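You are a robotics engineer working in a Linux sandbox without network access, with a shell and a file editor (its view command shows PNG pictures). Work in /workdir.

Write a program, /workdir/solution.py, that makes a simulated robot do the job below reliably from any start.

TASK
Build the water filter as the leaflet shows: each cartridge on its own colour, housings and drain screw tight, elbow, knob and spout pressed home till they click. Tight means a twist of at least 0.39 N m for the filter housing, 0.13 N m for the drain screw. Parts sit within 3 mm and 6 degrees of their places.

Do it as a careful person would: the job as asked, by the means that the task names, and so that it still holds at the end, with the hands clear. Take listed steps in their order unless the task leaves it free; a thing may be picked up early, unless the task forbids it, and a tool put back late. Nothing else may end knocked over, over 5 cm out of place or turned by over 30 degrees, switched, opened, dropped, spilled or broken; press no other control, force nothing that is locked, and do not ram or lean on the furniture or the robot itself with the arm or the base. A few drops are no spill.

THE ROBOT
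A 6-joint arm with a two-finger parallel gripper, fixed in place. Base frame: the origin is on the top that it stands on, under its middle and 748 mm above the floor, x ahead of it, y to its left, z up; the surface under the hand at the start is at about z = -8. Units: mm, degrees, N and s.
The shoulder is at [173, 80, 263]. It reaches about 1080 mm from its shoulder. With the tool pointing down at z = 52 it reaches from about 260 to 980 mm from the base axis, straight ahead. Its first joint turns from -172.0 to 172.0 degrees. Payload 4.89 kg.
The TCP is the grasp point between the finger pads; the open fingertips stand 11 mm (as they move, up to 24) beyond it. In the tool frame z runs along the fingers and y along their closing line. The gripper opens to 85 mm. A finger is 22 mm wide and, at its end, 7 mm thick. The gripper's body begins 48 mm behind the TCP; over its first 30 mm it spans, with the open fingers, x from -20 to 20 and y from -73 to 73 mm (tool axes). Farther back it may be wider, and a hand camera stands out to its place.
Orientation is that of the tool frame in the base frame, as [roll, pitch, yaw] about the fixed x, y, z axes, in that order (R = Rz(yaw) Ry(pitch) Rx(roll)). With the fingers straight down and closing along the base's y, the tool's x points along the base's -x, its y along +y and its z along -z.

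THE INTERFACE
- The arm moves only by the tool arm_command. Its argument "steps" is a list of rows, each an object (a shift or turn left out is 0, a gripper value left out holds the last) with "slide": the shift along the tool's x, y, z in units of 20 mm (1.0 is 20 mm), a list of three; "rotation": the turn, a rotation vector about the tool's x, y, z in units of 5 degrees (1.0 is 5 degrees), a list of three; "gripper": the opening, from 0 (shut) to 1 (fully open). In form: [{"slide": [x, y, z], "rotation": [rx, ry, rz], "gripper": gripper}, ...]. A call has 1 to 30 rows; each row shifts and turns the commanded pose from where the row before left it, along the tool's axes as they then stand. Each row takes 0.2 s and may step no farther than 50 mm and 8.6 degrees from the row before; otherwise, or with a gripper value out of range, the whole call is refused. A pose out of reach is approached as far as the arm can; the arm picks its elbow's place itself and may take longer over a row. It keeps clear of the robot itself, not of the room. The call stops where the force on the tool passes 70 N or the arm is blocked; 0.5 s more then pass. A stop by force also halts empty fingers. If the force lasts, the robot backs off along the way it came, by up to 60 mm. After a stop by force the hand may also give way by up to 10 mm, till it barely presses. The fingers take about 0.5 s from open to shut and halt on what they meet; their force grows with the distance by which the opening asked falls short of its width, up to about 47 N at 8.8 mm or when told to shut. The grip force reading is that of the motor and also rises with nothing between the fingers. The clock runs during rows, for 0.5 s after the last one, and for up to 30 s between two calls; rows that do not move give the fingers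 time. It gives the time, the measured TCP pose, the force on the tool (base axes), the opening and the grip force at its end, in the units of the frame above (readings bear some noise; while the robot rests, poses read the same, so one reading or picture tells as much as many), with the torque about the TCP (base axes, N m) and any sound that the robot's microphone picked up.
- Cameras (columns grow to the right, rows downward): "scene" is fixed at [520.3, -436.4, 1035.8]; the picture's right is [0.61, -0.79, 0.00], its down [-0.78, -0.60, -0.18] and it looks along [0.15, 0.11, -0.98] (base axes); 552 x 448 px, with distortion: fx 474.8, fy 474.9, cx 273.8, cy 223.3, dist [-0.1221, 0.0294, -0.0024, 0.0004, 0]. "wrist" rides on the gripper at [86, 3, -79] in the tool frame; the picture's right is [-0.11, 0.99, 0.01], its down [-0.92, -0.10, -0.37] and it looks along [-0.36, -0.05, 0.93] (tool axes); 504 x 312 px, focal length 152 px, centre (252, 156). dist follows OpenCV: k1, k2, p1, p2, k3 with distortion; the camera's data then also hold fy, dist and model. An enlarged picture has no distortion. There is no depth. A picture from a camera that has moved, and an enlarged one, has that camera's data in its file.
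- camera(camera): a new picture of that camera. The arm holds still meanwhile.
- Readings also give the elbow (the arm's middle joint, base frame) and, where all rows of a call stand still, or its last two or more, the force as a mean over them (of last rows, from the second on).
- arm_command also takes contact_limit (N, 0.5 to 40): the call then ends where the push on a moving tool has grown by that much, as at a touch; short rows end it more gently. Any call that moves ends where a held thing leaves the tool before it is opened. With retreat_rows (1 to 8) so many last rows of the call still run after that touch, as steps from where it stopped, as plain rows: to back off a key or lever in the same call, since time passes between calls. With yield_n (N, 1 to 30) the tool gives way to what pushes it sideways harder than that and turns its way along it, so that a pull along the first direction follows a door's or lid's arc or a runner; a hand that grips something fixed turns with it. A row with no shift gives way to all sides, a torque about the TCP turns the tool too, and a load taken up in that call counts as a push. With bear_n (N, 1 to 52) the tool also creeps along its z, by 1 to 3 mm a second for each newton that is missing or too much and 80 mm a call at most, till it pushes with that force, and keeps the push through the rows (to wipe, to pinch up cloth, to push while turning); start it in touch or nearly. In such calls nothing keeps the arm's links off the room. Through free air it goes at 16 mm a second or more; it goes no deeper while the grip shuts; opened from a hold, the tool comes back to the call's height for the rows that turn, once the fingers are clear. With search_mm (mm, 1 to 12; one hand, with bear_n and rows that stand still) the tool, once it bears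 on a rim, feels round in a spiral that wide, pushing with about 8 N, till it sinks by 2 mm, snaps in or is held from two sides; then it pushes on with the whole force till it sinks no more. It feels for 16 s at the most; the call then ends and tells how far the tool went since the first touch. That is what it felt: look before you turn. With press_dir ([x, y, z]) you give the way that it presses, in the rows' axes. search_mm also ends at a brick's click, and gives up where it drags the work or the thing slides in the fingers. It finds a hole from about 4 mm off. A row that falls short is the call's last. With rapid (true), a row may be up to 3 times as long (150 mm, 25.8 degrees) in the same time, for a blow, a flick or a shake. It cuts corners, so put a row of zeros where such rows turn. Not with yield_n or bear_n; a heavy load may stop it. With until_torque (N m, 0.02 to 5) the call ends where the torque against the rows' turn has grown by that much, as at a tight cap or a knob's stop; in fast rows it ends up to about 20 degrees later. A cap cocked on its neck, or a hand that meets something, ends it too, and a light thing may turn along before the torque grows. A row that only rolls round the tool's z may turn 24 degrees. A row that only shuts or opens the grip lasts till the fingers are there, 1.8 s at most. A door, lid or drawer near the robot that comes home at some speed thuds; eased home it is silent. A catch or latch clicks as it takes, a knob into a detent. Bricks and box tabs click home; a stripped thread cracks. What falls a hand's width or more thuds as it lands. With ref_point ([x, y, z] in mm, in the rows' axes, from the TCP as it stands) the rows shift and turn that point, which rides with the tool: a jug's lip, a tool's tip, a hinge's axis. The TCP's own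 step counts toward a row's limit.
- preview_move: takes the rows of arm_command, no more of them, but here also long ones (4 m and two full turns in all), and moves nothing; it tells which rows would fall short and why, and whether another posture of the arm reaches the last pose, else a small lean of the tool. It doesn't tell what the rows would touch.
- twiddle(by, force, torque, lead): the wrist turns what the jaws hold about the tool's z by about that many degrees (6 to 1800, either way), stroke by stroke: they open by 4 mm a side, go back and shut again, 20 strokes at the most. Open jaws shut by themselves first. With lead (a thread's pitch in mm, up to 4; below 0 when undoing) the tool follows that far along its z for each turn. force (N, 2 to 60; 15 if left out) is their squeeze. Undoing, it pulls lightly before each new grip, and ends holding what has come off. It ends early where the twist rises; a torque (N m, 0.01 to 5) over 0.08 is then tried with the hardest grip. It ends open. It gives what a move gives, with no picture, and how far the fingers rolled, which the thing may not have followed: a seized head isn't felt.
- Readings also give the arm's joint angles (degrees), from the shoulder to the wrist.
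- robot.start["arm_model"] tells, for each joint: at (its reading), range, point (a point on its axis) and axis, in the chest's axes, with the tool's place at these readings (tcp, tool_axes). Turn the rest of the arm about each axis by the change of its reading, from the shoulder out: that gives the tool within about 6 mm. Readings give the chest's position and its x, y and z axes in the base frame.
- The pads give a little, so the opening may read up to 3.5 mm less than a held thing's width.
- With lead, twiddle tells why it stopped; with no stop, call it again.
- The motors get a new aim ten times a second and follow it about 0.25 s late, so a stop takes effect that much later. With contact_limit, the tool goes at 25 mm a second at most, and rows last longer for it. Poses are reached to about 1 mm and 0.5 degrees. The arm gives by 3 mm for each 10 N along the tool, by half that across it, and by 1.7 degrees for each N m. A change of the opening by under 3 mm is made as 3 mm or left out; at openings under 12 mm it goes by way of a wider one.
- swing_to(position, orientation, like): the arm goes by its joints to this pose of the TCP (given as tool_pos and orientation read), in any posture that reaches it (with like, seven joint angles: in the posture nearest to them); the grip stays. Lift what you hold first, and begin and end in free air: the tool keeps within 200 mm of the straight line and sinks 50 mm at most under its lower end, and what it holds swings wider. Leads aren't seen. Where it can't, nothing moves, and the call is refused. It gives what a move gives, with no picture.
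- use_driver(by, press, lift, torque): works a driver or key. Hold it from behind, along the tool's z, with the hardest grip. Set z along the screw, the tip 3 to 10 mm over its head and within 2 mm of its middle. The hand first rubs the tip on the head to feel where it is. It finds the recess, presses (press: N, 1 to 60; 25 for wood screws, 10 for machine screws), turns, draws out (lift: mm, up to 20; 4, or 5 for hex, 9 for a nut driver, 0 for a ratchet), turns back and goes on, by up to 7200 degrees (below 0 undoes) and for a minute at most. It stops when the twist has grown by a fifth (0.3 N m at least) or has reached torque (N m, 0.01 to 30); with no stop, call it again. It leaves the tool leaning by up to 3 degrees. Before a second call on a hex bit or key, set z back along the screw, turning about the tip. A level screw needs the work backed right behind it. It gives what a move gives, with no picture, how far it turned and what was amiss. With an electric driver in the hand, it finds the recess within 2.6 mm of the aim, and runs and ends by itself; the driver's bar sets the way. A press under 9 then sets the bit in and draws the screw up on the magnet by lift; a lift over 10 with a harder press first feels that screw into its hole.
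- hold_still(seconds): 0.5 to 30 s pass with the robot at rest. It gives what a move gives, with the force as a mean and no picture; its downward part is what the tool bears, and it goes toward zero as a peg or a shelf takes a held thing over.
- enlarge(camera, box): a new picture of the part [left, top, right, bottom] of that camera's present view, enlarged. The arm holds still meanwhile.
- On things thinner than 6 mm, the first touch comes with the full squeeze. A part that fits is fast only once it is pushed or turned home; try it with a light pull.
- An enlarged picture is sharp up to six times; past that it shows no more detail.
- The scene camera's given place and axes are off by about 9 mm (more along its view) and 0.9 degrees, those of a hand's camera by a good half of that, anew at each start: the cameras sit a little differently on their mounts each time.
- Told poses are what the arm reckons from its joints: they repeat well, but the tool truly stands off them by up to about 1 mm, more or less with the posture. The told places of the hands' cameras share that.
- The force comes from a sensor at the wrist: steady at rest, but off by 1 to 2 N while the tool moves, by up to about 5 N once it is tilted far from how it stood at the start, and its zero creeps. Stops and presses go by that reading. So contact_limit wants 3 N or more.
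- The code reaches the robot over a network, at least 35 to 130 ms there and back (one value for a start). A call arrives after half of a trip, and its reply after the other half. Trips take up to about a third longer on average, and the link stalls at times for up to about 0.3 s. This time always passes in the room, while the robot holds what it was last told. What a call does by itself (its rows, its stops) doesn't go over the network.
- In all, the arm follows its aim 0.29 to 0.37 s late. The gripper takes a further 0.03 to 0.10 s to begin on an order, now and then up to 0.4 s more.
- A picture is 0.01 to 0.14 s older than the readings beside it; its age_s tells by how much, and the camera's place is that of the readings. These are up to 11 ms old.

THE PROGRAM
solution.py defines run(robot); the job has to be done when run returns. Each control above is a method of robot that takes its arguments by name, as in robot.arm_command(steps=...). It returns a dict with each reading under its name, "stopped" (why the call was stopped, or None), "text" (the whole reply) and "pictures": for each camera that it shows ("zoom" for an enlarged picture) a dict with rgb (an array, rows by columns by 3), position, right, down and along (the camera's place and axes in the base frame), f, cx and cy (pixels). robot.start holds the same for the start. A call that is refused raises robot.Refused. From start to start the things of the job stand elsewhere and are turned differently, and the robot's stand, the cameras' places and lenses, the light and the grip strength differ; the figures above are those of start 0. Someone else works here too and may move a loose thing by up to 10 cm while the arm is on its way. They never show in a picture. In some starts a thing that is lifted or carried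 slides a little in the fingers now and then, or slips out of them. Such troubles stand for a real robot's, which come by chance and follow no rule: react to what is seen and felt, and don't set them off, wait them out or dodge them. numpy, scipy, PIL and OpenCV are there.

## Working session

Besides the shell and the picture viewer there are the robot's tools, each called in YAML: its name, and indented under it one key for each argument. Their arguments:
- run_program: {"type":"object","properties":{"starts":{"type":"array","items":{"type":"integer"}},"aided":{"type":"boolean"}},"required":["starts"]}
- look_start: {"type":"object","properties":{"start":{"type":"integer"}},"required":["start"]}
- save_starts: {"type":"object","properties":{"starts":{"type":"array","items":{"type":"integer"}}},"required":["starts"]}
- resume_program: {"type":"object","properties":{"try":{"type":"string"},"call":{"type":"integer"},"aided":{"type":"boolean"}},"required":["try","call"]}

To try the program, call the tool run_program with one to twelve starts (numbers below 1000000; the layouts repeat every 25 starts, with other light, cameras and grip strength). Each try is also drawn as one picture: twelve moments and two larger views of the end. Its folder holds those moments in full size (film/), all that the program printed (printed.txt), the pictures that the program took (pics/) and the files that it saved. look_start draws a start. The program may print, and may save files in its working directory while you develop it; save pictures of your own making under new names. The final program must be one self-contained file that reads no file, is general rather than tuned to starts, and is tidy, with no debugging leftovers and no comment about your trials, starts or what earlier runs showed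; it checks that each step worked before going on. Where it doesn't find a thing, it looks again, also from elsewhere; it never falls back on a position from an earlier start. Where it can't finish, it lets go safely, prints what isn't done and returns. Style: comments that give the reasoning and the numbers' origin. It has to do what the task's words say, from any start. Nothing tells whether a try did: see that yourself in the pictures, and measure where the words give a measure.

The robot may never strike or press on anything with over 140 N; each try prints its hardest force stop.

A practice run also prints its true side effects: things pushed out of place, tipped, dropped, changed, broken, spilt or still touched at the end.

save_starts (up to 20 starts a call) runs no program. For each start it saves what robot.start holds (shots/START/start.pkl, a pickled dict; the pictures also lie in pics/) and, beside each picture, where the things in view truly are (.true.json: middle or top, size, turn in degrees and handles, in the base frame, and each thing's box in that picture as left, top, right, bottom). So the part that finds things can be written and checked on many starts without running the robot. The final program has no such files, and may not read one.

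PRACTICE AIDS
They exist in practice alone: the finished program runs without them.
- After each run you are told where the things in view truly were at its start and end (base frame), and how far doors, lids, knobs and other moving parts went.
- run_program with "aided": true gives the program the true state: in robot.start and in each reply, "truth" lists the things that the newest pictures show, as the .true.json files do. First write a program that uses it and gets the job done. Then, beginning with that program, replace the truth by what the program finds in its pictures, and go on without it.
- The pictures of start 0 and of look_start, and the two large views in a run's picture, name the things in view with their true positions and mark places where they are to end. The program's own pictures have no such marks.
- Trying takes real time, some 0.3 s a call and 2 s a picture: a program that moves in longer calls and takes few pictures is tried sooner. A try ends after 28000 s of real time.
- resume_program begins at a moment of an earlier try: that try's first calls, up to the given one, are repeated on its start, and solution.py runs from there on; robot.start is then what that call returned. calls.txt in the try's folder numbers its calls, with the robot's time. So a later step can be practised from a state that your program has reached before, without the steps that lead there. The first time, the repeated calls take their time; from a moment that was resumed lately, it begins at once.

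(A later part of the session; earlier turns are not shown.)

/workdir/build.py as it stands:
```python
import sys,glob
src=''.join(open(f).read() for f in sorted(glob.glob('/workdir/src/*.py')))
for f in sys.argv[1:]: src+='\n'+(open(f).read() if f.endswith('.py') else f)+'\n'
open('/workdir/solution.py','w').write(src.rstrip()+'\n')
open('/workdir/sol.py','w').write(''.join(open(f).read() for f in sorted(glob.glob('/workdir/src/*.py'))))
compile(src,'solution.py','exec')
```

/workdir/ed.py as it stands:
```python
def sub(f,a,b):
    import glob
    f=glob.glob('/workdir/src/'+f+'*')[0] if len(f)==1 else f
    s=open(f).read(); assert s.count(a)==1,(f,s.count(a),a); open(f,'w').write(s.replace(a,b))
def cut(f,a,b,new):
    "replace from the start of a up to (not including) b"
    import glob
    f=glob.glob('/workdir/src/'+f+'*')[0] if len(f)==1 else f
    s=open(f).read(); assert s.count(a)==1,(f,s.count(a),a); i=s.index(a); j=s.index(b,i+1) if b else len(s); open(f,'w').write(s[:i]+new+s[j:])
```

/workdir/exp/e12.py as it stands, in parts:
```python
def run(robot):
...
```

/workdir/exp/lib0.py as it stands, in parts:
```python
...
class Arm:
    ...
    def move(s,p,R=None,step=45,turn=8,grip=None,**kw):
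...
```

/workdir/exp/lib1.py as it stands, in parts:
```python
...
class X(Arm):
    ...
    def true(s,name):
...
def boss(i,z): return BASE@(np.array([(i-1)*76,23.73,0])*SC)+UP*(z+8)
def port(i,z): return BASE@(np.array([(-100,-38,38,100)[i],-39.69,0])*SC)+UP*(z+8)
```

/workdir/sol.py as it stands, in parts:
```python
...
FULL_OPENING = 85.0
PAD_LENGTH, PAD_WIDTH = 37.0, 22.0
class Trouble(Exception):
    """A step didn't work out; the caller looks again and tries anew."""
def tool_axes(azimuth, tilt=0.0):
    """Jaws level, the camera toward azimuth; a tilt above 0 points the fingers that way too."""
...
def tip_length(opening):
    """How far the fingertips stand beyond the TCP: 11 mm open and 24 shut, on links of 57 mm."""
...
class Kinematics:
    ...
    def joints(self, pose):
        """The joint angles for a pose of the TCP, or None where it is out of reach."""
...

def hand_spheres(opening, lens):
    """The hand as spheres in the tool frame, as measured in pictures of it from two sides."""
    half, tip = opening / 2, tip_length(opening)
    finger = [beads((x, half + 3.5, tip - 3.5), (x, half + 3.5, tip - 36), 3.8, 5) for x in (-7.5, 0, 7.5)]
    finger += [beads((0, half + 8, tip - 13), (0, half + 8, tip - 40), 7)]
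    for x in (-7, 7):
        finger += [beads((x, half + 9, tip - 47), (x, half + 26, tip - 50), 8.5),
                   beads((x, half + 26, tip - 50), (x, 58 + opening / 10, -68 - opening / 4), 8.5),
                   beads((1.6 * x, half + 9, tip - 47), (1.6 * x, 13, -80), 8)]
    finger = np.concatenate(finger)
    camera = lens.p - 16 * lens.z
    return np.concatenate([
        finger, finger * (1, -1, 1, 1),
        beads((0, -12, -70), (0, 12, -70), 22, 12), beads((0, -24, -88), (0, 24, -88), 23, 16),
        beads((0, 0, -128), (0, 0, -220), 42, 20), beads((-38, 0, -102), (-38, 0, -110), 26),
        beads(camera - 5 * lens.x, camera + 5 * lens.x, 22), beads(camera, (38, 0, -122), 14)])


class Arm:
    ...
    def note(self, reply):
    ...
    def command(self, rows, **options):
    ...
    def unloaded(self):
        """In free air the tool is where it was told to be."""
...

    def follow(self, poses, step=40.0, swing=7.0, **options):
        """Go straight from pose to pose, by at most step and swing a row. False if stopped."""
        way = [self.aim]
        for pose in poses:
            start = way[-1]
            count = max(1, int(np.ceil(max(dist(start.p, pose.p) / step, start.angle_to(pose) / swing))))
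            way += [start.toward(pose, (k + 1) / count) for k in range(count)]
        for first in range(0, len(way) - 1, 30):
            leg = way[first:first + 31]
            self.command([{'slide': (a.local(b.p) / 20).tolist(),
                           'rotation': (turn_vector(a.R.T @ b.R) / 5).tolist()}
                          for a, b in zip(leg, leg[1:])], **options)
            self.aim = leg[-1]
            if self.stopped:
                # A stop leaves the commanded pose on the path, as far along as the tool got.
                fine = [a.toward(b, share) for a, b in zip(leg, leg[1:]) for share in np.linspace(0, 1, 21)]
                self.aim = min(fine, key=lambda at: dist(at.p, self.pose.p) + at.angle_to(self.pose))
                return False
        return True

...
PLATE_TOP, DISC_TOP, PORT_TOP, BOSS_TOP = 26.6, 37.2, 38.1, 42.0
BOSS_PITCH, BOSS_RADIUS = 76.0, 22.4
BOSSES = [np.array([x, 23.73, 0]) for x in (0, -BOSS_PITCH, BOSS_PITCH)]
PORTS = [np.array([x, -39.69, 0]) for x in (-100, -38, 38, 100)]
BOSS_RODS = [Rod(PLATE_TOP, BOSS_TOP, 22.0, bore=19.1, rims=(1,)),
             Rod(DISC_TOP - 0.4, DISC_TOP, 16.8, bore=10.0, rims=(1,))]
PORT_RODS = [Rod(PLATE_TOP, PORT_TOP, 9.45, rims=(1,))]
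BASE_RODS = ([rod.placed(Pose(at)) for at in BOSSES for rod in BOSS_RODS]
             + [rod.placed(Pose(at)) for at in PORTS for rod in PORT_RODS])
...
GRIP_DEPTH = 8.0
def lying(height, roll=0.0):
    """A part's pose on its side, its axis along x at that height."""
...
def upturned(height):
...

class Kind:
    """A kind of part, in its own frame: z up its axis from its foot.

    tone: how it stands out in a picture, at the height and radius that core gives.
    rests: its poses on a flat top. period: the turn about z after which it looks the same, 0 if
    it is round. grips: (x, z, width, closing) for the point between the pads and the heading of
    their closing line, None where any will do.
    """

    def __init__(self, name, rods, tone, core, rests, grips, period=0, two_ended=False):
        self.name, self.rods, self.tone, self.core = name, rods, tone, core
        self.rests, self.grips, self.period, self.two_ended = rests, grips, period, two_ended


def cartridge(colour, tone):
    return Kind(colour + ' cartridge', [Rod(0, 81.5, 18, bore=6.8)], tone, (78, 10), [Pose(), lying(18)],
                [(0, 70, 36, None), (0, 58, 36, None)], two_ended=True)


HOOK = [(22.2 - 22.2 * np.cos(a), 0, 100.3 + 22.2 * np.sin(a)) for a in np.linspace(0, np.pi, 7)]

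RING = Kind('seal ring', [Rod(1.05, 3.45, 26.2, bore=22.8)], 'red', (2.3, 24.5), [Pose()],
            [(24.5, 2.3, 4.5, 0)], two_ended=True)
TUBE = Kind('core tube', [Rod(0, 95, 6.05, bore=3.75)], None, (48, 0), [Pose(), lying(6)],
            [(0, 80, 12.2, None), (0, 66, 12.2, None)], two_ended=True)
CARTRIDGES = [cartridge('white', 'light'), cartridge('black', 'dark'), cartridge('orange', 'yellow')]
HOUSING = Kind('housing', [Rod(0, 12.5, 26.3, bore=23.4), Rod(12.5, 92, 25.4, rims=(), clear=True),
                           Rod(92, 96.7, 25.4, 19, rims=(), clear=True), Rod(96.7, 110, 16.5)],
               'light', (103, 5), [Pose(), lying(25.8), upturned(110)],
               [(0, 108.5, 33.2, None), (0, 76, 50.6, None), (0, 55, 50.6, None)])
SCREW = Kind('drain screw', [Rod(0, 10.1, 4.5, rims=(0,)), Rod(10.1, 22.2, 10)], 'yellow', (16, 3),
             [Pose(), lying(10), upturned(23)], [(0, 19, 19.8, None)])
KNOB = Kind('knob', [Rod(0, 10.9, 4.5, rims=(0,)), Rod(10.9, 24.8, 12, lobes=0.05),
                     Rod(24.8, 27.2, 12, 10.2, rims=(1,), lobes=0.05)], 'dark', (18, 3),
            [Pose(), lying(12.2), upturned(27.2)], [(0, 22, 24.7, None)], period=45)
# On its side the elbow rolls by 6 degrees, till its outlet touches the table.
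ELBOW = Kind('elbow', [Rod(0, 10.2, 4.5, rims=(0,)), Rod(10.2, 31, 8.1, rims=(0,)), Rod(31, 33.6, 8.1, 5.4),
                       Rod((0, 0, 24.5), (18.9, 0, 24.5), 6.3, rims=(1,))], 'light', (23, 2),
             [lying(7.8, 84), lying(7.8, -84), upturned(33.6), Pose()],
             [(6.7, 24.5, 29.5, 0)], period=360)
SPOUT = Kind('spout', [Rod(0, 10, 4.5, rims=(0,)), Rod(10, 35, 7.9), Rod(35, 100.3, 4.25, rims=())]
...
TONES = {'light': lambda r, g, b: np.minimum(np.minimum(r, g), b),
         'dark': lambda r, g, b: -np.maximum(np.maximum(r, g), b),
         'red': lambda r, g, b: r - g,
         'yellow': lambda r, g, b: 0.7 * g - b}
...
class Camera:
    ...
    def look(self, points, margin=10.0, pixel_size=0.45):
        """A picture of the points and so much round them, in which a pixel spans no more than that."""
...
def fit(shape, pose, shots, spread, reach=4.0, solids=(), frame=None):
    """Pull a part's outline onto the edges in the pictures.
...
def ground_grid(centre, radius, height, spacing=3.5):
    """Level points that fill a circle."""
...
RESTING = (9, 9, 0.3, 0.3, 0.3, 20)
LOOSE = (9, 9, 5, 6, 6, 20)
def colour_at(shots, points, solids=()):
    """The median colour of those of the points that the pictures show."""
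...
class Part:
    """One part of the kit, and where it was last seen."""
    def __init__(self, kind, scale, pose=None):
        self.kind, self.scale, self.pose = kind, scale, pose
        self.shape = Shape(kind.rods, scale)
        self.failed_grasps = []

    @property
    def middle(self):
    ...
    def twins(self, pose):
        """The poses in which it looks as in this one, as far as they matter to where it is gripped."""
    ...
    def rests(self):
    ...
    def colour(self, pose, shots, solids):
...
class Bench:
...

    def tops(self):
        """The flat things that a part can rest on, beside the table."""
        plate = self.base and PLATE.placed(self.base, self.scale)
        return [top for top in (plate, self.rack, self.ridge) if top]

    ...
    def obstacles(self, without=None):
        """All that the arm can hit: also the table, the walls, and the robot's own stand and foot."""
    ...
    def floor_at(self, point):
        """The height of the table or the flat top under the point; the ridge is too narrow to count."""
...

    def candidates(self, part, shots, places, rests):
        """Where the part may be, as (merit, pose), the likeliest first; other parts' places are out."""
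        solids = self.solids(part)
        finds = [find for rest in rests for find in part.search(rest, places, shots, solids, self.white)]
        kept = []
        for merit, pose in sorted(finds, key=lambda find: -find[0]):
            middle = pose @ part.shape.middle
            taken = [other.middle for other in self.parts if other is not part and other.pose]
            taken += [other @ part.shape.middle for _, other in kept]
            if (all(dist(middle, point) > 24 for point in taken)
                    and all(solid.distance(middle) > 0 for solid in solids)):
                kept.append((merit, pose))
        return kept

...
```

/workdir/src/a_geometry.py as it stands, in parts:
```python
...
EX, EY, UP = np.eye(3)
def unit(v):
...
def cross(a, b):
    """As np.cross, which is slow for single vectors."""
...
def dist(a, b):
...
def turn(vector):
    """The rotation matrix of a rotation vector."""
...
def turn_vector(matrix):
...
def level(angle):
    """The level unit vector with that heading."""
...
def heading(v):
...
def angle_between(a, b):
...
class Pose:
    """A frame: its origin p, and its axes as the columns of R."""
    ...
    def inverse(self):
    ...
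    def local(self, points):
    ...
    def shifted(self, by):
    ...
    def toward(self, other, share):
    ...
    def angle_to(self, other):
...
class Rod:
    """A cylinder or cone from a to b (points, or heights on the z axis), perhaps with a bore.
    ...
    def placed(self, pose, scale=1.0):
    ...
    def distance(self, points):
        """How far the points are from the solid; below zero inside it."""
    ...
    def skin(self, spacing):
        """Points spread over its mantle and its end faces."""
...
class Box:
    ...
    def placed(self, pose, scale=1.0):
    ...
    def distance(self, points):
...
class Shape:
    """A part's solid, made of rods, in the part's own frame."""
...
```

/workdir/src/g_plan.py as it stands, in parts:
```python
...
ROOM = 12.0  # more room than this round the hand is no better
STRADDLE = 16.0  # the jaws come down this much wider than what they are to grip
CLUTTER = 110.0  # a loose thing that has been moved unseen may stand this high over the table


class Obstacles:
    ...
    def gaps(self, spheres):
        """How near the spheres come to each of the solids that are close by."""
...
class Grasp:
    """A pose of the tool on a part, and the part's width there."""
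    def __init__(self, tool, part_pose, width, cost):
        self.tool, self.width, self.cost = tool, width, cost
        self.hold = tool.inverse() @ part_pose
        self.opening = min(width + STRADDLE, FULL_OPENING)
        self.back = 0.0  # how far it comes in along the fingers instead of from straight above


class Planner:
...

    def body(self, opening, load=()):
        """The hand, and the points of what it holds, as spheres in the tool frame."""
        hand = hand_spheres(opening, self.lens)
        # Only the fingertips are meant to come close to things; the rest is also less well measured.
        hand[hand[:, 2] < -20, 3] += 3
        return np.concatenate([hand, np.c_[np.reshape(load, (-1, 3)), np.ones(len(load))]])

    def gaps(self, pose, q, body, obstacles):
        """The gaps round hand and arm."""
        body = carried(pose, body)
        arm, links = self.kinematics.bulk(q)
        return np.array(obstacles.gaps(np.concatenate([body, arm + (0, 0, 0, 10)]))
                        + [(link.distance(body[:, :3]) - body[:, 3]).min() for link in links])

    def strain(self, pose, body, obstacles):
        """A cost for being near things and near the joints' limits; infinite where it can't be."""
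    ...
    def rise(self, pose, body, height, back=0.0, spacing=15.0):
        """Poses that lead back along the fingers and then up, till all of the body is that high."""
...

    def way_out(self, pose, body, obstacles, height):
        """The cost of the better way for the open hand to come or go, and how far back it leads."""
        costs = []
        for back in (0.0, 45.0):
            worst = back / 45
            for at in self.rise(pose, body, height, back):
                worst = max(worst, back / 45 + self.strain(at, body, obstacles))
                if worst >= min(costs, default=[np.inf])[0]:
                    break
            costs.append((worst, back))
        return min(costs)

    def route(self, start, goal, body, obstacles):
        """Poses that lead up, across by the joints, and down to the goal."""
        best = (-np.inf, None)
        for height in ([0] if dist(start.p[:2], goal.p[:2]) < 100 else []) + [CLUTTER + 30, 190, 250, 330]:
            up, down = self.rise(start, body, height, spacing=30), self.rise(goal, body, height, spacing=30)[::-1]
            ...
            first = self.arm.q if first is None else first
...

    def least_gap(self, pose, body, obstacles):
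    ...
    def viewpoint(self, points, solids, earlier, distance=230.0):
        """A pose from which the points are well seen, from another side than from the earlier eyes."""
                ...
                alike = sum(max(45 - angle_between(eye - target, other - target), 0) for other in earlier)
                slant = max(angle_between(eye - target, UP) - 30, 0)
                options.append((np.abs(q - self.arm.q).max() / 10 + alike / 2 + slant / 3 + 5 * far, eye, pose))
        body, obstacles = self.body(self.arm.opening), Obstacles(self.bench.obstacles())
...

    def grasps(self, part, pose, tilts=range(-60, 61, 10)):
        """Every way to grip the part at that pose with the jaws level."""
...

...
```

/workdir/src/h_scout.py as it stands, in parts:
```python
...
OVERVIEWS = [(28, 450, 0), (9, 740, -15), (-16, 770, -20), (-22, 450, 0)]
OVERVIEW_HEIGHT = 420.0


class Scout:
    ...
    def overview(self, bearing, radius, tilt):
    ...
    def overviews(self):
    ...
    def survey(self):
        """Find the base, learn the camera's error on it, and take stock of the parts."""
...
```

```bash
cd /workdir && python3 - <<'E'
from ed import *
cut('g','    def grasps(self, part, pose',None,'''    def grasps(self, part, pose, grips):
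        """Every way to grip the part at that pose with the jaws level."""
        floor = self.bench.floor_at(pose @ part.shape.middle)
        for (rank, (x, z, width, closing)), twin in itertools.product(enumerate(grips), part.twins(pose)):
            width *= part.scale
            angles = (heading(twin.R.T @ cross(UP, twin.z)) + np.arange(0, 360, 15) if closing is None
                      else closing + np.arange(0, 360, min(part.kind.period or 180, 180)))
            for angle, tilt in itertools.product(angles, range(-60, 61, 10)):
                line = twin.R @ level(angle)
                if abs(line[2]) < 0.39 and (closing is not None or abs(line[2]) < 0.2):
                    axes = tool_axes(heading(line) + 90, tilt)
                    tip = twin @ (part.scale * np.array([x, 0, z])) + GRIP_DEPTH * part.scale * axes[:, 2]
                    # The lower corner of a tilted pad has to stay off what the part lies on.
                    tip[2] = max(tip[2], floor + 1.5 + PAD_WIDTH / 2 * abs(axes[2, 0]))
                    tool = Pose(tip - tip_length(width) * axes[:, 2], axes)
                    failures = sum(tool.angle_to(other) < 25 for other in part.failed_grasps)
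                    yield Grasp(tool, twin, width, 2 * rank + slant(tool) + 6 * failures)

    def picks(self, part, pose, grasps):
        """Those of the grasps that the hand can get to, the best first."""
        others = self.bench.obstacles(part)
        around, including = Obstacles(others), Obstacles(others + part.solids(pose))
        queue = [(grasp.cost, number, 0, grasp) for number, grasp in enumerate(grasps)
                 if self.kinematics.joints(grasp.tool.shifted(LIFT * UP)) is not None]
        # Each further check can only add to a grasp's cost, so it is made only for the best so far.
        heapq.heapify(queue)
        while queue and queue[0][0] < np.inf:
            _, number, checks, grasp = heapq.heappop(queue)
            if checks == 0:
                grasp.cost += self.strain(grasp.tool, self.body(grasp.width), around) / 2
            elif checks == 1:
                grasp.cost += self.way_out(grasp.tool, grasp.opening, including, self.hover(part, pose))[0]
            else:
                yield grasp
                continue
            heapq.heappush(queue, (grasp.cost, number, checks + 1, grasp))

    def hover(self, part, pose):
        """The height from which the hand comes down on a part."""
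        return max(CLUTTER, (pose @ part.shape.skin)[:, 2].max() + 20 - self.bench.table)

    def put_cost(self, part, grasp, pose, drop, around):
        """The cost of setting the part down at the pose, from that far above, and leaving it."""
        tool, opening = pose @ grasp.hold.inverse(), grasp.width + RELEASE
        cost = self.strain(tool.shifted(drop * UP), self.body(opening), around)
        jutting = np.c_[pose @ part.jutting, np.zeros(len(part.jutting))]
        if cost == np.inf or pose.z[2] > 0.9 and min(around.gaps(jutting), default=ROOM) < 6:
            return np.inf
        including = Obstacles(around.solids + part.solids(pose))
        return cost + self.way_out(tool, opening, including, self.hover(part, pose))[0]

    def moves(self, part, pose, goal, drop, any_heading=False):
        """(cost, grasp, pose) for ways to bring the part from the pose to the goal, the best first."""
        period = 0 if any_heading else part.kind.period
        pivot = goal.p if abs(goal.z[2]) > 0.5 else goal @ part.shape.middle
        grasps = []
        for grasp in self.grasps(part, pose, part.kind.grips):
            # A round part that is laid down is rolled so that the hand comes from above.
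            rolls = part.kind.period < 360 and abs(goal.z[2]) < 0.5
            grasp.goal = goal @ Pose(R=turn(-UP * heading(grasp.hold.R[2]) * rolls))
            tool = grasp.goal @ grasp.hold.inverse()
            if tool.z[2] < -0.45 and abs(tool.y[2]) < 0.5:
                grasp.cost += slant(tool)
                grasps.append(grasp)
        around, known, best = Obstacles(self.bench.obstacles(part)), {}, {}
        for grasp in self.picks(part, pose, grasps):
            if best and grasp.cost > min(move[0] for move in best.values()) + 8 * any_heading - 2:
                break
            facing = heading((grasp.goal @ grasp.hold.inverse()).y)
            for spin in np.arange(0, 360, period) if period else np.arange(0, 360, 15) - facing:
                put = grasp.goal.turned(turn(UP * spin), pivot)
                tool = put @ grasp.hold.inverse()
                key = (*np.round(np.r_[tool.p / 2, 20 * tool.x]), len(part.jutting) and round(heading(put.y)))
                if key not in known:
                    known[key] = self.put_cost(part, grasp, put, drop, around)
                cost, sector = grasp.cost + known[key], round(heading(put.x + put.z) / 30) % 12
                if cost < best.get(sector, [np.inf])[0]:
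                    best[sector] = cost, grasp, put
        return sorted(best.values(), key=lambda move: move[0])

    def next_move(self, part):
        """A grasp, and where to take the part with it: to its seat, or to where it can be gripped anew.

        A part that has to face a certain way can wait for that in its own port.
        """
        bench = self.bench
        seat = bench.seat(part, part.kind.rest)
        drop = part.scale * (part.kind.entry - part.kind.rest) + LIFT
        options = self.moves(part, part.pose, seat, drop)[:1]
        spot = bench.free_spot(part)
        stops = [(seat, drop)] * (part.kind.period == 360) + [
            (rest.shifted(spot - (rest @ part.shape.middle) * (1, 1, 0)), LIFT) for rest in part.rests()[:2]]
        for stop, height in stops:
            if not options or min(move[0] for move in options) > 3 * DETOUR:
                for cost, grasp, pose in self.moves(part, part.pose, stop, height, any_heading=True)[:6]:
                    onward = self.moves(part, pose, seat, drop)
                    options.append((cost + DETOUR + (onward[0][0] if onward else 9 * DETOUR), grasp, pose))
        if not options:
            raise Trouble('no way to grip it')
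        return min(options, key=lambda move: move[0])[1:]

    def rolls(self, point, opening, obstacles):
        """The widest run of poses, 5 degrees apart, in which the upright hand has room at the point."""
        body, runs = self.body(opening), [[]]
        upright = Pose(point, tool_axes(heading(point) + 180))
        q = self.kinematics.joints(upright)
        for roll in range(-165, 166, 5) if q is not None else ():
            pose = upright @ Pose(R=turn(UP * (roll - q[5])))
            if self.least_gap(pose, body, obstacles) > 0.5:
                runs[-1].append(pose)
            else:
                runs.append([])
        if not any(runs):
            raise Trouble('no room for the hand there')
        return max(runs, key=len)


''')
cut('g','    def way_out(self','    def route(self','''    def way_out(self, pose, opening, obstacles, height):
        """The cost and the poses of the better way for the open hand to go from the pose, or to come."""
        body, best = self.body(opening), (np.inf, None)
        for back in (0.0, 45.0):
            worst, way = 0.0, self.rise(pose, body, height, back)
            for at in way:
                worst = max(worst, back / 45 + self.strain(at, body, obstacles))
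                if worst >= best[0]:
                    break
            if worst < best[0] or not back:
                best = worst, way
        return best

''')
cut('g','    def body(self','    def gaps(self, pose','''    def body(self, opening, load=()):
        """The hand, and the points of what it holds, as spheres in the tool frame."""
        hand = hand_spheres(opening, self.lens)
        # Only the fingertips are meant to come close to things; the rest is also less well measured.
        return np.concatenate([hand + np.outer(hand[:, 2] < -20, (0, 0, 0, 3)),
                               np.c_[np.reshape(load, (-1, 3)), np.ones(len(load))]])

''')
sub('b','def hand_spheres(','@functools.lru_cache\ndef hand_spheres(')
sub('g','''        self.back = 0.0  # how far it comes in along the fingers instead of from straight above
''','')
sub('g','''CLUTTER = 110.0  # a loose thing that has been moved unseen may stand this high over the table
''','''RELEASE = 10.0  # and open by this much to let go
LIFT = 20.0  # a straight lift that frees a part from any hole that it stands in
CLUTTER = 110.0  # a loose thing that has been moved unseen may stand this high over the table
DETOUR = 20.0  # the cost of setting a part down to grip it anew; an easy move costs about 10


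def slant(tool):
    """The cost of leaning the hand: an upright one grips deepest and sees best."""
    return (angle_between(tool.z, -UP) / 25) ** 2
''')
sub('g','''                slant = max(angle_between(eye - target, UP) - 30, 0)
                options.append((np.abs(q - self.arm.q).max() / 10 + alike / 2 + slant / 3 + 5 * far, eye, pose))''','''                flat = max(angle_between(eye - target, UP) - 30, 0)
                options.append((np.abs(q - self.arm.q).max() / 10 + alike / 2 + flat / 3 + 5 * far, eye, pose))''')

# kinds
cut('c','class Kind:',None,'''class Kind:
    """A kind of part, in its own frame: z up its axis from its foot.

    tone: how it stands out in a picture, at the height and radius that core gives.
    rests: its poses on a flat top, the usual ones first.
    grips: (x, z, width, closing) for the point between the pads and the heading of their closing
    line, None where any will do.
    heights: of its foot over the table where it meets its seat, where it comes to rest in it, and
    when it is home.
    period: the turn about z after which it looks the same, 0 if it is round.
    """

    def __init__(self, name, rods, tone, core, rests, grips, heights, period=0, two_ended=False):
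        self.name, self.rods, self.tone, self.core = name, rods, tone, core
        self.rests, self.grips, self.period, self.two_ended = rests, grips, period, two_ended
        self.entry, self.rest, self.home = heights


def cartridge(colour, tone):
    return Kind(colour + ' cartridge', [Rod(0, 81.5, 18, bore=6.8)], tone, (78, 10), [Pose(), lying(18)],
                [(0, 70, 36, None), (0, 58, 36, None)], (TUBE_TOP, DISC_TOP, DISC_TOP), two_ended=True)


TUBE_TOP = PLATE_TOP + 95
PUSH_FIT = (PORT_TOP, 29.6, 27.6)
HOOK = [(22.2 - 22.2 * np.cos(a), 0, 100.3 + 22.2 * np.sin(a)) for a in np.linspace(0, np.pi, 7)]

# A ring is pinched by its wall. The inner finger can't pass the boss, so it falls the last bit.
RING = Kind('seal ring', [Rod(1.05, 3.45, 26.2, bore=22.8)], 'red', (2.3, 24.5), [Pose()],
            [(23.6, GRIP_DEPTH, 5.2, 0)], (BOSS_TOP, BOSS_TOP + 1, PLATE_TOP), two_ended=True)
TUBE = Kind('core tube', [Rod(0, 95, 6.05, bore=3.75)], None, (48, 0), [Pose(), lying(6)],
            [(0, 82, 12.2, None), (0, 66, 12.2, None)], (DISC_TOP, PLATE_TOP, PLATE_TOP), two_ended=True)
CARTRIDGES = [cartridge('white', 'light'), cartridge('black', 'dark'), cartridge('orange', 'yellow')]
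HOUSING = Kind('housing', [Rod(0, 12.5, 26.3, bore=23.4), Rod(12.5, 92, 25.4, rims=(), clear=True),
                           Rod(92, 96.7, 25.4, 19, rims=(), clear=True), Rod(96.7, 110, 16.5)],
               'light', (103, 5), [Pose(), lying(25.8), upturned(110)],
               [(0, 108.5, 33.2, None), (0, 76, 50.6, None), (0, 55, 50.6, None)], (TUBE_TOP, 37.5, 30.7))
SCREW = Kind('drain screw', [Rod(0, 10.1, 4.5, rims=(0,)), Rod(10.1, 22.2, 10)], 'yellow', (16, 3),
             [Pose(), lying(10), upturned(23)], [(0, 22, 19.8, None), (0, 17, 19.8, None)], (PORT_TOP, 34.7, 27.6))
KNOB = Kind('knob', [Rod(0, 10.9, 4.5, rims=(0,)), Rod(10.9, 24.8, 12, lobes=0.05),
                     Rod(24.8, 27.2, 12, 10.2, rims=(1,), lobes=0.05)], 'dark', (18, 3),
            [Pose(), lying(12.2), upturned(27.2)], [(0, 22, 24.7, 0)], PUSH_FIT, period=45)
# On its side the elbow rolls by 6 degrees, till its outlet touches the table.
ELBOW = Kind('elbow', [Rod(0, 10.2, 4.5, rims=(0,)), Rod(10.2, 31, 8.1, rims=(0,)), Rod(31, 33.6, 8.1, 5.4),
                       Rod((0, 0, 24.5), (18.9, 0, 24.5), 6.3, rims=(1,))], 'light', (23, 2),
             [lying(7.8, 84), lying(7.8, -84), upturned(33.6), Pose()],
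             [(6.7, 24.5, 29.5, 0), (0, 24.5, 16.2, 90)], PUSH_FIT, period=360)
SPOUT = Kind('spout', [Rod(0, 10, 4.5, rims=(0,)), Rod(10, 35, 7.9), Rod(35, 100.3, 4.25, rims=())]
             + [Rod(a, b, 4.25, rims=()) for a, b in zip(HOOK, HOOK[1:])]
             + [Rod(HOOK[-1], (44.4, 0, 91), 4.25, rims=(1,))], None, (60, 0),
             [lying(7, 86), lying(7, -86)],
             [(0, 100, 8.5, 90), (0, 82, 8.5, None), (0, 62, 8.5, None)], PUSH_FIT, period=360)


''')
sub('e','''        self.failed_grasps = []
''','''        self.jutting = self.shape.skin[(self.shape.skin[:, 0] > 12 * scale) & (kind.period == 360)]
        self.failed_grasps = []
        self.at, self.facing = None, 0.0  # its place on the base, and its heading there
        self.seated = self.fast = False  # whether it is in that place; whether it has clicked or is tight
''')
sub('f','''    def tops(self):''','''    def seat(self, part, height):
        """The part's pose in its place on the base, with its foot at that height."""
        return Pose(self.on_base(part.at, height), self.base.R @ turn(UP * part.facing))

    def assembly(self):
        """The base with all that is on it, as one part."""
        rods = BASE_RODS + [rod.placed(self.base.inverse()).placed(Pose(), 1 / self.scale)
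                            for part in self.parts if part.seated for rod in part.solids()]
        return Part(Kind('base', rods, None, (0, 0), [Pose()], [], (0, 0, 0), period=360), self.scale, self.base)

    def move_base(self, pose):
        for part in self.parts:
            if part.seated:
                part.pose = pose @ self.base.inverse() @ part.pose
        self.base = pose

    def tops(self):''')
sub('f','''    def candidates(self''','''    def free_spot(self, part):
        """A roomy spot near the base. Between the base and the robot there is sure to be table."""
        spots = ground_grid(0.72 * self.base.p, 200, self.table, 15)
        room = np.min([solid.distance(spots + 5 * UP) for solid in self.solids(part)], axis=0)
        return spots[np.argmax(np.minimum(room, 110) - 0.2 * np.linalg.norm(spots - self.base.p, axis=1))]

    def candidates(self''')

cut('b','    def follow(self',None,'''    def follow(self, goals, step=40.0, swing=7.0, **options):
        """Go straight from pose to pose, by at most step and swing a row. False if stopped.

        A number among the poses sets the opening.
        """
        rows, way = [], [self.aim]
        for goal in goals:
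            start = way[-1]
            if not isinstance(goal, Pose):
                rows.append({'gripper': float(np.clip(goal / FULL_OPENING, 0, 1))})
                way.append(start)
                continue
            count = max(1, int(np.ceil(max(dist(start.p, goal.p) / step, start.angle_to(goal) / swing) - 1e-3)))
            for k in range(count):
                here, there = way[-1], start.toward(goal, (k + 1) / count)
                rows.append({'slide': (here.local(there.p) / 20).round(6).tolist(),
                             'rotation': (turn_vector(here.R.T @ there.R) / 5).round(6).tolist()})
                way.append(there)
        for first in range(0, len(rows), 30):
            leg = way[first:first + 31]
            self.command(rows[first:first + 30], **options)
            self.aim = leg[-1]
            if self.stopped:
                # A stop leaves the commanded pose on the path, as far along as the tool got.
                fine = [a.toward(b, share) for a, b in zip(leg, leg[1:]) for share in np.linspace(0, 1, 21)]
                self.aim = min(fine, key=lambda at: dist(at.p, self.pose.p) + at.angle_to(self.pose))
                return False
        return True

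    def shift(self, by, **options):
        return self.follow([self.aim.shifted(by)], **options)

    def screwing(self, angle, advance=0.0):
        """Poses that roll the tool on by that angle, and advance it along its z."""
        shares = np.linspace(0, 1, 2 + int(abs(angle) / 120))[1:]
        return [self.aim @ Pose(share * advance * UP, turn(share * angle * UP)) for share in shares]

    def grip(self, opening):
        self.follow([opening, self.aim])

    def rest(self):
        """Stand still for a moment: only then do force and torque read true."""
        self.command([{}, {}])

    def bear(self, force, **options):
        """Press straight down. Giving way to the sides keeps the arm's flexing from dragging the base."""
        self.command([{}] * 4, bear_n=force, press_dir=(-self.pose.R[2]).tolist(), **(options or {'yield_n': 2}))
        self.unloaded()


''')
E
cat >> src/h_scout.py <<'E'
E
python3 - <<'E'
import sys; sys.path+=['/workdir']
from ed import *
s=open('/workdir/src/h_scout.py').read().rstrip()+'''

    def glance(self, part, spread=RESTING):
        """Refine the part's pose in a picture from where the hand is. False if it isn't there."""
        shot = self.camera.look(part.pose @ part.shape.skin)
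        return self.match(part, [shot], spread)

    def inspect(self, part):
        """The same, but more freely and from two sides."""
        return self.match(part, self.views(part, part.pose @ part.shape.skin, 230, 0.45), LOOSE, 7.0)

    def views(self, part, points, distance, pixel_size):
        shots = []
        for _ in range(2):
            self.travel(self.planner.viewpoint(points, self.bench.solids(part), [shot.eye for shot in shots], distance))
            shots.append(self.camera.look(points, 15, pixel_size))
        return shots

    def match(self, part, shots, spread, reach=5.0):
        solids = self.bench.solids(part)
        pose, share = fit(part.shape, part.pose, shots, spread, reach, solids)
        note('  match', part.kind.name, len(shots), '%.2f' % share, pose.p - part.pose.p, '%.1f' % pose.angle_to(part.pose), part.colour(pose, shots, solids) / self.bench.white)  # DEV
        if share > SURE:
            part.pose = pose
        return share > SURE

    def find(self, part):
        """Find a part that may not be where it was: there, then round there, then all over the bench."""
        bench = self.bench
        part.seated = False
        if part.pose and self.inspect(part):
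            return
        for centre, radius in [(part.middle, 170)] * bool(part.pose) + [(bench.base.p, 650)] if part.pose else [(bench.base.p, 650)]:
            places = bench.places(centre, radius)
            shots = self.overviews() if radius > 300 else self.views(part, places, 330, 1.1)
            part.pose = None
            for _, part.pose in bench.candidates(part, shots, places, part.rests())[:3]:
                if self.inspect(part):
                    return
            part.pose = None
        raise Trouble('it is nowhere to be seen')


'''
s=s.replace('''        for centre, radius in [(part.middle, 170)] * bool(part.pose) + [(bench.base.p, 650)] if part.pose else [(bench.base.p, 650)]:
''','''        for centre, radius in ([(part.middle, 170)] if part.pose else []) + [(bench.base.p, 650)]:
''').replace('''OVERVIEW_HEIGHT = 420.0
''','''OVERVIEW_HEIGHT = 420.0
SURE = 0.42
''')
open('/workdir/src/h_scout.py','w').write(s)
E
cat > /workdir/src/i_job.py <<'E'
# --------------------------------------------------------------------------------------------------
# The job.
# --------------------------------------------------------------------------------------------------

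# The leaflet's steps 6 to 8: each fitting, its port, and its heading on the base.
FITTINGS = [(SCREW, 1, 0), (ELBOW, 0, 180), (KNOB, 2, 0), (SPOUT, 3, -90)]
# For each thread its pitch, and the twist to leave it at: well over the 0.39 and 0.13 N m asked.
THREADS = {HOUSING: (2.5, 0.6), SCREW: (1.5, 0.26)}
# How freely a part may have shifted in the jaws: in the plane of the pads, in the tool's axes.
SLIPPED = (4, 0.4, 4, 1, 10, 4)
# How freely it may lie in its seat.
SEATED = (0.8, 0.8, 6, 4, 4, 20)


class Fitter(Scout):
    """Takes the parts to the base one by one and makes them fast."""

    def come_down(self, way):
        """Follow the way to its last pose, slowly enough to stop at a touch."""
        arm, goal = self.arm, way[-1]
        # A long move ends up to 2 mm off; a short one that goes on the same way makes up for it.
        short = goal.shifted(8 * unit(way[-2].p - goal.p))
        if arm.follow(way[:-1] + [short], contact_limit=8):
            arm.unloaded()
            arm.follow([goal], step=3, contact_limit=6)
        if arm.stopped and dist(arm.pose.p, goal.p) > 3:
            raise Trouble('something is in the way')

    def reach_for(self, part, tool, opening):
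        """Bring the hand to a pose at the part, following the part if it is a little off."""
        arm, planner, planned = self.arm, self.planner, part.pose
        way = planner.way_out(tool, opening, Obstacles(self.bench.obstacles()), planner.hover(part, planned))[1]
        self.travel(way[-1])
        if not self.glance(part):
            raise Trouble('it is not where it was')
        motion = part.pose @ planned.inverse()
        if abs(planned.z[2]) > 0.9 and part.kind.period < 360:
            motion = Pose(part.middle - planned @ part.shape.middle)
        if dist(motion @ tool.p, tool.p) > 6:
            raise Trouble('it has shifted')
        part.failed_grasps.append(tool)
        arm.grip(opening)
        arm.unloaded()
        self.come_down([motion @ pose for pose in way[-2::-1]])
        part.failed_grasps.pop()

    def pick(self, part, grasp):
        """Grip the part and lift it clear. Gives its pose in the tool frame."""
        arm = self.arm
        flip = part.pose.inverse() @ grasp.tool @ grasp.hold
        self.reach_for(part, grasp.tool, grasp.opening)
        arm.grip(0)
        note('  gripped', arm.opening, '%.1f' % grasp.width, arm.force)  # DEV
        if abs(arm.opening - grasp.width) > 3.5:
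            part.failed_grasps.append(grasp.tool)
            arm.grip(grasp.opening)
            raise Trouble('the jaws missed it')
        # While the part still rests on something its height is known, so one view places it.
        part.pose, part.seated = part.pose @ flip, False
        lean = 0.7 if part.pose.z[2] > 0.999 else 3
        self.glance(part, (3, 3, 0.4, lean, lean, 8))
        hold = arm.pose.inverse() @ part.pose
        self.held = part
        self.move_with(part, hold, [part.pose.shifted(LIFT * UP)], step=7)
        return hold

    def move_with(self, part, hold, poses, **options):
        """Move the held part through the poses. False if that was stopped."""
        done = self.arm.follow([pose @ hold.inverse() for pose in poses], **options)
        part.pose = self.arm.pose @ hold
        if self.arm.opening < 2:
            raise Trouble('it has slipped out')
        return done

    def hold_now(self, part, hold):
        """The part's pose in the tool frame, after a look at whether it has slid."""
        arm = self.arm
        pose = arm.pose @ hold
        shots = [self.camera.look(pose @ part.shape.skin, 15)]
        pads = arm.pose @ Pose((tip_length(arm.opening) - GRIP_DEPTH) * UP)
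        stayed = fit(part.shape, pose, shots, np.full(6, 0.03), 0.8)[1]
        guesses = [pose] if stayed > SURE else [
            pose.turned(turn(angle * pads.y), pads.p).shifted(-sunk * UP)
            for angle in range(-24, 25, 6) for sunk in (0, 7)]
        slid, share = max((fit(part.shape, guess, shots, SLIPPED, 5.0, frame=pads) for guess in guesses),
                          key=lambda found: found[1])
        note('  in hand %.2f %.2f' % (stayed, share), arm.pose.R.T @ (slid.p - pose.p), turn_vector(arm.pose.R.T @ slid.R @ pose.R.T @ arm.pose.R))  # DEV
        return arm.pose.inverse() @ slid if share > 1.2 * stayed + 0.04 else hold

    def sight_seat(self, part):
        """Measure the base anew from where the hand is, and most closely where the part is to go."""
        bench = self.bench
        assembly = bench.assembly()
        solids = [solid for other in bench.parts if other.pose and not other.seated for solid in other.solids()]
        shot = self.camera.look(bench.base @ assembly.shape.skin, 15, 0.9)
        pose, share = fit(assembly.shape, bench.base, [shot], (9, 9, 0.01, 0.01, 0.01, 5), 5.0, solids)
        note('  base %.2f' % share, pose.p - bench.base.p, '%.2f' % pose.angle_to(bench.base))  # DEV
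        if share < 0.3:
            self.base_lost = True
            raise Trouble('the base is not where it was')
        bench.move_base(pose)
        seat = bench.seat(part, 0)
        guide = Shape(PORT_RODS if part.kind.entry == PORT_TOP else BOSS_RODS, bench.scale)
        if part.kind in CARTRIDGES:
            guide = Shape([Rod(TUBE_TOP - 25, TUBE_TOP, 6.05, bore=3.75, rims=(1,))], bench.scale)
        shot = self.camera.look(seat @ guide.skin, 8, 0.3)
        solids = [solid for solid in bench.solids() if solid.distance(seat @ guide.skin).max() > 2]
        pose, share = fit(guide, seat, [shot], (0.7, 0.7, 0.01, 0.01, 0.01, 0.01), 2.0, solids)
        note('  guide %.2f' % share, pose.p - seat.p)  # DEV
        if share > 0.3:
            bench.move_base(bench.base.shifted(pose.p - seat.p))

    def insert(self, part, hold, goal):
        """Carry the held part over its seat and lower it into it, to the goal pose."""
        arm, bench, kind = self.arm, self.bench, part.kind
        on_base, depth = bench.base.inverse() @ goal, part.scale * (kind.entry - kind.rest)
        self.travel(goal.shifted((depth + LIFT) * UP) @ hold.inverse(), part, hold)
        for attempt in range(3):
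            hold = self.hold_now(part, hold)
            part.pose = arm.pose @ hold
            self.sight_seat(part)
            goal = bench.base @ on_base
            for height in (12, 7, 3):
                arm.unloaded()
                self.move_with(part, hold, [goal.shifted((depth + height) * UP)], contact_limit=8)
                note('  over', part.pose.p - goal.p)  # DEV
            # At 10 mm/s the arm's lag adds only some 10 N to a touch; in between it may go faster.
            arm.unloaded()
            for height, step in [(depth - 5, 2), (9, 5)] * int(depth > 20) + [(-4, 2)]:
                if not self.move_with(part, hold, [goal.shifted(height * UP)], step=step, contact_limit=4):
                    break
            note('  down', part.pose.p - goal.p, arm.force, arm.stopped and arm.stopped[:60])  # DEV
            if kind is not RING and 2.5 < part.pose.p[2] - goal.p[2] < 20:
                arm.bear(8, search_mm=3 + attempt)
                arm.bear(1)
                part.pose = arm.pose @ hold
                note('  searched', part.pose.p - goal.p, arm.force)  # DEV
            if part.pose.p[2] - goal.p[2] < 3:
                return
            self.move_with(part, hold, [goal.shifted((depth + LIFT) * UP)], step=7)
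        raise Trouble("it won't go into its seat")

    def set_down(self, part, hold, goal):
        """Carry the held part to a pose on the table and lower it till it touches."""
        self.travel(goal.shifted(LIFT * UP) @ hold.inverse(), part, hold)
        hold = self.hold_now(part, hold)
        self.arm.unloaded()
        self.move_with(part, hold, [goal.shifted(10 * UP), goal.shifted(-8 * UP)], step=2, contact_limit=4)

    def let_go(self, part, opening):
        """Open the jaws that far and take the hand up and away from the part."""
        arm, planner = self.arm, self.planner
        arm.grip(opening)
        arm.unloaded()
        self.held = None
        height = planner.hover(part, part.pose) if part.pose else CLUTTER
        way = planner.way_out(arm.pose, opening, Obstacles(self.bench.obstacles()), height)[1]
        arm.follow(way[1:] + [FULL_OPENING])

    def transfer(self, part):
        """One move of the part: into its seat if that can be done in one."""
        grasp, goal = self.planner.next_move(part)
        note('  plan az %.0f tilt %.0f -> az %.0f tilt %.0f cost %.0f' % (heading(grasp.tool.y) + 90, np.degrees(np.arcsin(grasp.tool.x[2])), heading((goal @ grasp.hold.inverse()).y) + 90, np.degrees(np.arcsin((goal @ grasp.hold.inverse()).x[2])), grasp.cost), self.bench.seat(part, 0).local(goal.p))  # DEV
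        hold = self.pick(part, grasp)
        if dist(goal.p, self.bench.seat(part, part.kind.rest).p) < 1:
            self.insert(part, hold, goal)
        else:
            self.set_down(part, hold, goal)
        self.let_go(part, self.arm.opening + RELEASE)
        if part.kind is RING and dist(part.pose.p, self.bench.seat(part, RING.rest).p) < 5:
            part.pose = self.bench.seat(part, RING.home)
        self.check(part)

    def check(self, part):
        """See whether the part is in its seat, and the right way round."""
        if not (self.glance(part, SEATED) and self.sits(part)):
            self.find(part)
        part.seated = self.sits(part)

    def sits(self, part):
        kind, seat = part.kind, self.bench.seat(part, part.kind.rest)
        off = seat.local(part.middle) - part.shape.middle
        lean = angle_between(part.pose.z * np.sign(part.pose.z[2]) if kind.two_ended else part.pose.z, UP)
        yaw = heading(seat.R.T @ part.pose.x) if kind.period == 360 else 0
        note('  sits', off, 'lean %.1f yaw %.1f' % (lean, yaw))  # DEV
        if kind is RING:
            return np.hypot(*off[:2]) < 5 and lean < 30
        foot = off if kind.two_ended else seat.local(part.pose.p)
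        return np.hypot(*foot[:2]) < 2.5 and off[2] < 2.5 and lean < 6 and abs(yaw) < 4

    def proud(self, part):
        """How far the part stands above where it is when home."""
        return part.middle[2] - (self.bench.seat(part, part.kind.home) @ part.shape.middle)[2]

    def tamp(self, part):
        """Push a ring that hangs on its boss down, with a fingertip on either side of the boss."""
        arm, bench = self.arm, self.bench
        opening = 2 * BOSS_RADIUS * bench.scale + 2.5
        tips = bench.on_base(part.at, PLATE_TOP + 5)
        poses = self.planner.rolls(tips + tip_length(opening) * UP, opening, Obstacles(bench.obstacles(part)))
        # The jaws close along the ring's slope, so that one finger meets its highest point.
        tool = max(poses, key=lambda pose: abs(pose.y @ unit(part.pose.z * (1, 1, 0))) - pose.angle_to(arm.pose) / 900)
        self.travel(tool.shifted(60 * UP))
        arm.grip(opening)
        self.come_down([tool.shifted(height * UP) for height in (50, 25)])
        arm.unloaded()
        arm.follow([tool.shifted(-2 * UP)], step=3, contact_limit=8)
        note('  tamped', arm.pose.p - tool.p, arm.force)  # DEV
        arm.shift(3 * UP)
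        self.let_go(part, opening + 3)
        part.pose = bench.seat(part, RING.home)

    def screw_down(self, part):
        """Turn the part down its thread stroke by stroke, and tighten it."""
        arm, bench, kind = self.arm, self.bench, part.kind
        pitch, twist = THREADS[kind]
        _, height, width, _ = kind.grips[0]
        width, opening = width * part.scale, width * part.scale + 8
        travel = part.scale * (kind.rest - kind.home)
        lowest = bench.on_base(part.at, kind.home + height - GRIP_DEPTH) + tip_length(width) * UP
        poses = self.planner.rolls(lowest, opening, Obstacles(bench.obstacles(part)))
        stroke = 5 * (len(poses) - 1)
        note('  stroke', stroke)  # DEV
        if stroke < 15:
            raise Trouble('no room to turn it')
        self.reach_for(part, poses[0].shifted(travel * UP), opening)
        # A light grip slips at the thread's end, before the base turns or the thread strips.
        light, start, idle = width - 1.7, arm.aim, arm.torque[2]
        needed, turned = 360 * (kind.rest - kind.home) / pitch, 0.0
        arm.grip(light)
        while turned < 2 * needed:
            first = arm.q[5]
            advance = min(pitch * part.scale * stroke / 360, arm.aim.p[2] - lowest[2])
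            swing = 5 if kind is HOUSING and turned + stroke > 0.7 * needed else 15
            free = arm.follow(arm.screwing(stroke, advance), swing=swing, until_torque=twist / 3)
            turned += arm.q[5] - first
            note('  turned %.0f z %.1f' % (turned, arm.pose.p[2] - lowest[2]), arm.force, arm.torque[2], arm.opening, arm.squeeze, arm.stopped and arm.stopped[:70]) if kind is HOUSING or not free or turned % 360 < stroke else 0  # DEV
            arm.follow([opening] + arm.screwing(first - arm.q[5]), swing=22)
            arm.follow([start.shifted((arm.aim.p[2] - start.p[2]) * UP), light if free else 0])
            if not free:
                part.fast = self.tighten(idle + twist, stroke, 12 * (kind is HOUSING))
                if part.fast:
                    break
                turned += arm.q[5] - first
                arm.follow([opening, start.shifted((arm.aim.p[2] - start.p[2]) * UP), light])
        self.let_go(part, opening)
        part.pose = bench.seat(part, kind.home)

    def tighten(self, twist, room, weight):
        """Turn on in small steps, reading the twist at rest, till it is that high."""
        arm = self.arm
        # Leaning on the part holds the base against the twist; the arm gives 3 mm for 10 N.
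        lean = 0.3 * weight * UP
        arm.shift(-lean)
        for _ in range(min(room, 60) // 2):
            arm.follow(arm.screwing(2))
            note('    twist', arm.q[5], arm.torque[2], arm.force)  # DEV
            if arm.torque[2] > twist:
                arm.rest()
                if arm.torque[2] > 0.9 * twist:
                    return True
        arm.shift(lean)
        return False

    def press_home(self, part):
        """Press the part down till it clicks: the spout by its pipe, the others with the shut fingertips."""
        arm, bench, planner = self.arm, self.bench, self.planner
        seat = bench.seat(part, part.kind.rest)
        if part.kind is SPOUT:
            grasp = next(planner.picks(part, seat, planner.grasps(part, seat, SPOUT.grips[:1])), None)
            if grasp is None:
                raise Trouble('no way to grip it')
            self.reach_for(part, grasp.tool, grasp.opening)
            arm.grip(0)
        else:
            top = seat @ ((2 * part.shape.middle[2] + tip_length(0)) * UP)
            poses = planner.rolls(top, 0, Obstacles(bench.obstacles(part)))
            self.reach_for(part, poses[len(poses) // 2].shifted(5 * UP), 0)
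            arm.shift(-10 * UP, step=2, contact_limit=4)
        # A push fit takes up to 49 N; the last pushes add to the 52 N that bearing gives at most.
        for force in (10, 25, 40, 52, 52, None, None, None):
            arm.bear(force) if force else arm.shift(-1.5 * UP)
            note('  press', force, arm.pose.p, arm.force, arm.heard)  # DEV
            if self.clicked():
                break
        part.fast = self.clicked()
        arm.bear(1)
        self.let_go(part, arm.opening + STRADDLE * (part.kind is SPOUT))
        part.pose = Pose(bench.seat(part, part.kind.home).p, turn(UP * heading(part.pose.x)))

    def clicked(self):
        return 'snap' in self.arm.heard or 'click' in self.arm.heard

    def install(self, part):
        """Get one part home, whatever steps that takes. False if it wouldn't."""
        kind = part.kind
        self.arm.heard = ''
        for _ in range(10):
            try:
                if not part.pose:
                    self.find(part)
                if not part.seated:
                    self.transfer(part)
                    continue
                if kind in THREADS and not part.fast:
                    self.screw_down(part)
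                elif kind.rest == PUSH_FIT[1] and not part.fast:
                    self.press_home(part)
                elif kind is RING and self.proud(part) > 1.5:
                    self.tamp(part)
                else:
                    return self.proud(part) < 3
                self.check(part)
            except Trouble as trouble:
                print(f'{kind.name}: {trouble}')
                if not self.recover(part):
                    break
        return False

    def recover(self, part):
        try:
            self.let_go(part, self.arm.opening + RELEASE)
            self.find(part)
            part.seated = self.sits(part)
        except Trouble as trouble:
            print(f'{part.kind.name}: {trouble}')
            return False
        return True

    def steps(self):
        """The parts in the leaflet's order, each with its place on the base."""
        bench = self.bench
        # The hand mostly comes from the robot's side, so the farthest boss is served first.
        bosses = sorted(BOSSES, key=lambda at: -np.linalg.norm(bench.on_base(at, 0)))
        colours = self.disc_colours(bosses)
        places = [(kind, at, 0) for row in ([RING] * 3, [TUBE] * 3, colours, [HOUSING] * 3)
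                  for kind, at in zip(row, bosses)]
        parts = []
        for kind, at, facing in places + [(kind, PORTS[port], facing) for kind, port, facing in FITTINGS]:
            part = next(part for part in bench.parts if part.kind is kind and part.at is None)
            part.at, part.facing = at, facing
            parts.append(part)
        return parts

    def disc_colours(self, bosses):
        """The cartridge for each boss: the yellowest disc is the orange one, the darker other one the black."""
        logs = [np.log(colour_at(self.close, np.array([self.bench.on_base(at + 13.4 * level(angle), DISC_TOP)
                                                       for angle in range(0, 360, 15)]), self.bench.solids()) + 8)
                for at in bosses]
        note('  discs', np.exp(logs).round().tolist(), [at[0] for at in bosses])  # DEV
        return max(itertools.permutations(CARTRIDGES),
                   key=lambda kinds: sum(TONES[kind.tone](*log) for kind, log in zip(kinds, logs)))


def run(robot):
    fitter = Fitter(robot)
    try:
        fitter.survey()
    except Trouble as trouble:
        print(f'Nothing is done: {trouble}')
        return
    parts = fitter.steps()
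    for number, part in enumerate(parts):
        note('PART', number, part.kind.name, part.at[0])  # DEV
        if not fitter.install(part):
            print('Not done:', ', '.join(part.kind.name for part in parts[number:]))
            break
    fitter.overview(heading(fitter.bench.base.p), 450, 0)
E
```

```text
(no output)
```

```bash
cd /workdir && python3 build.py exp/e12.py
```

```text
(no output)
```

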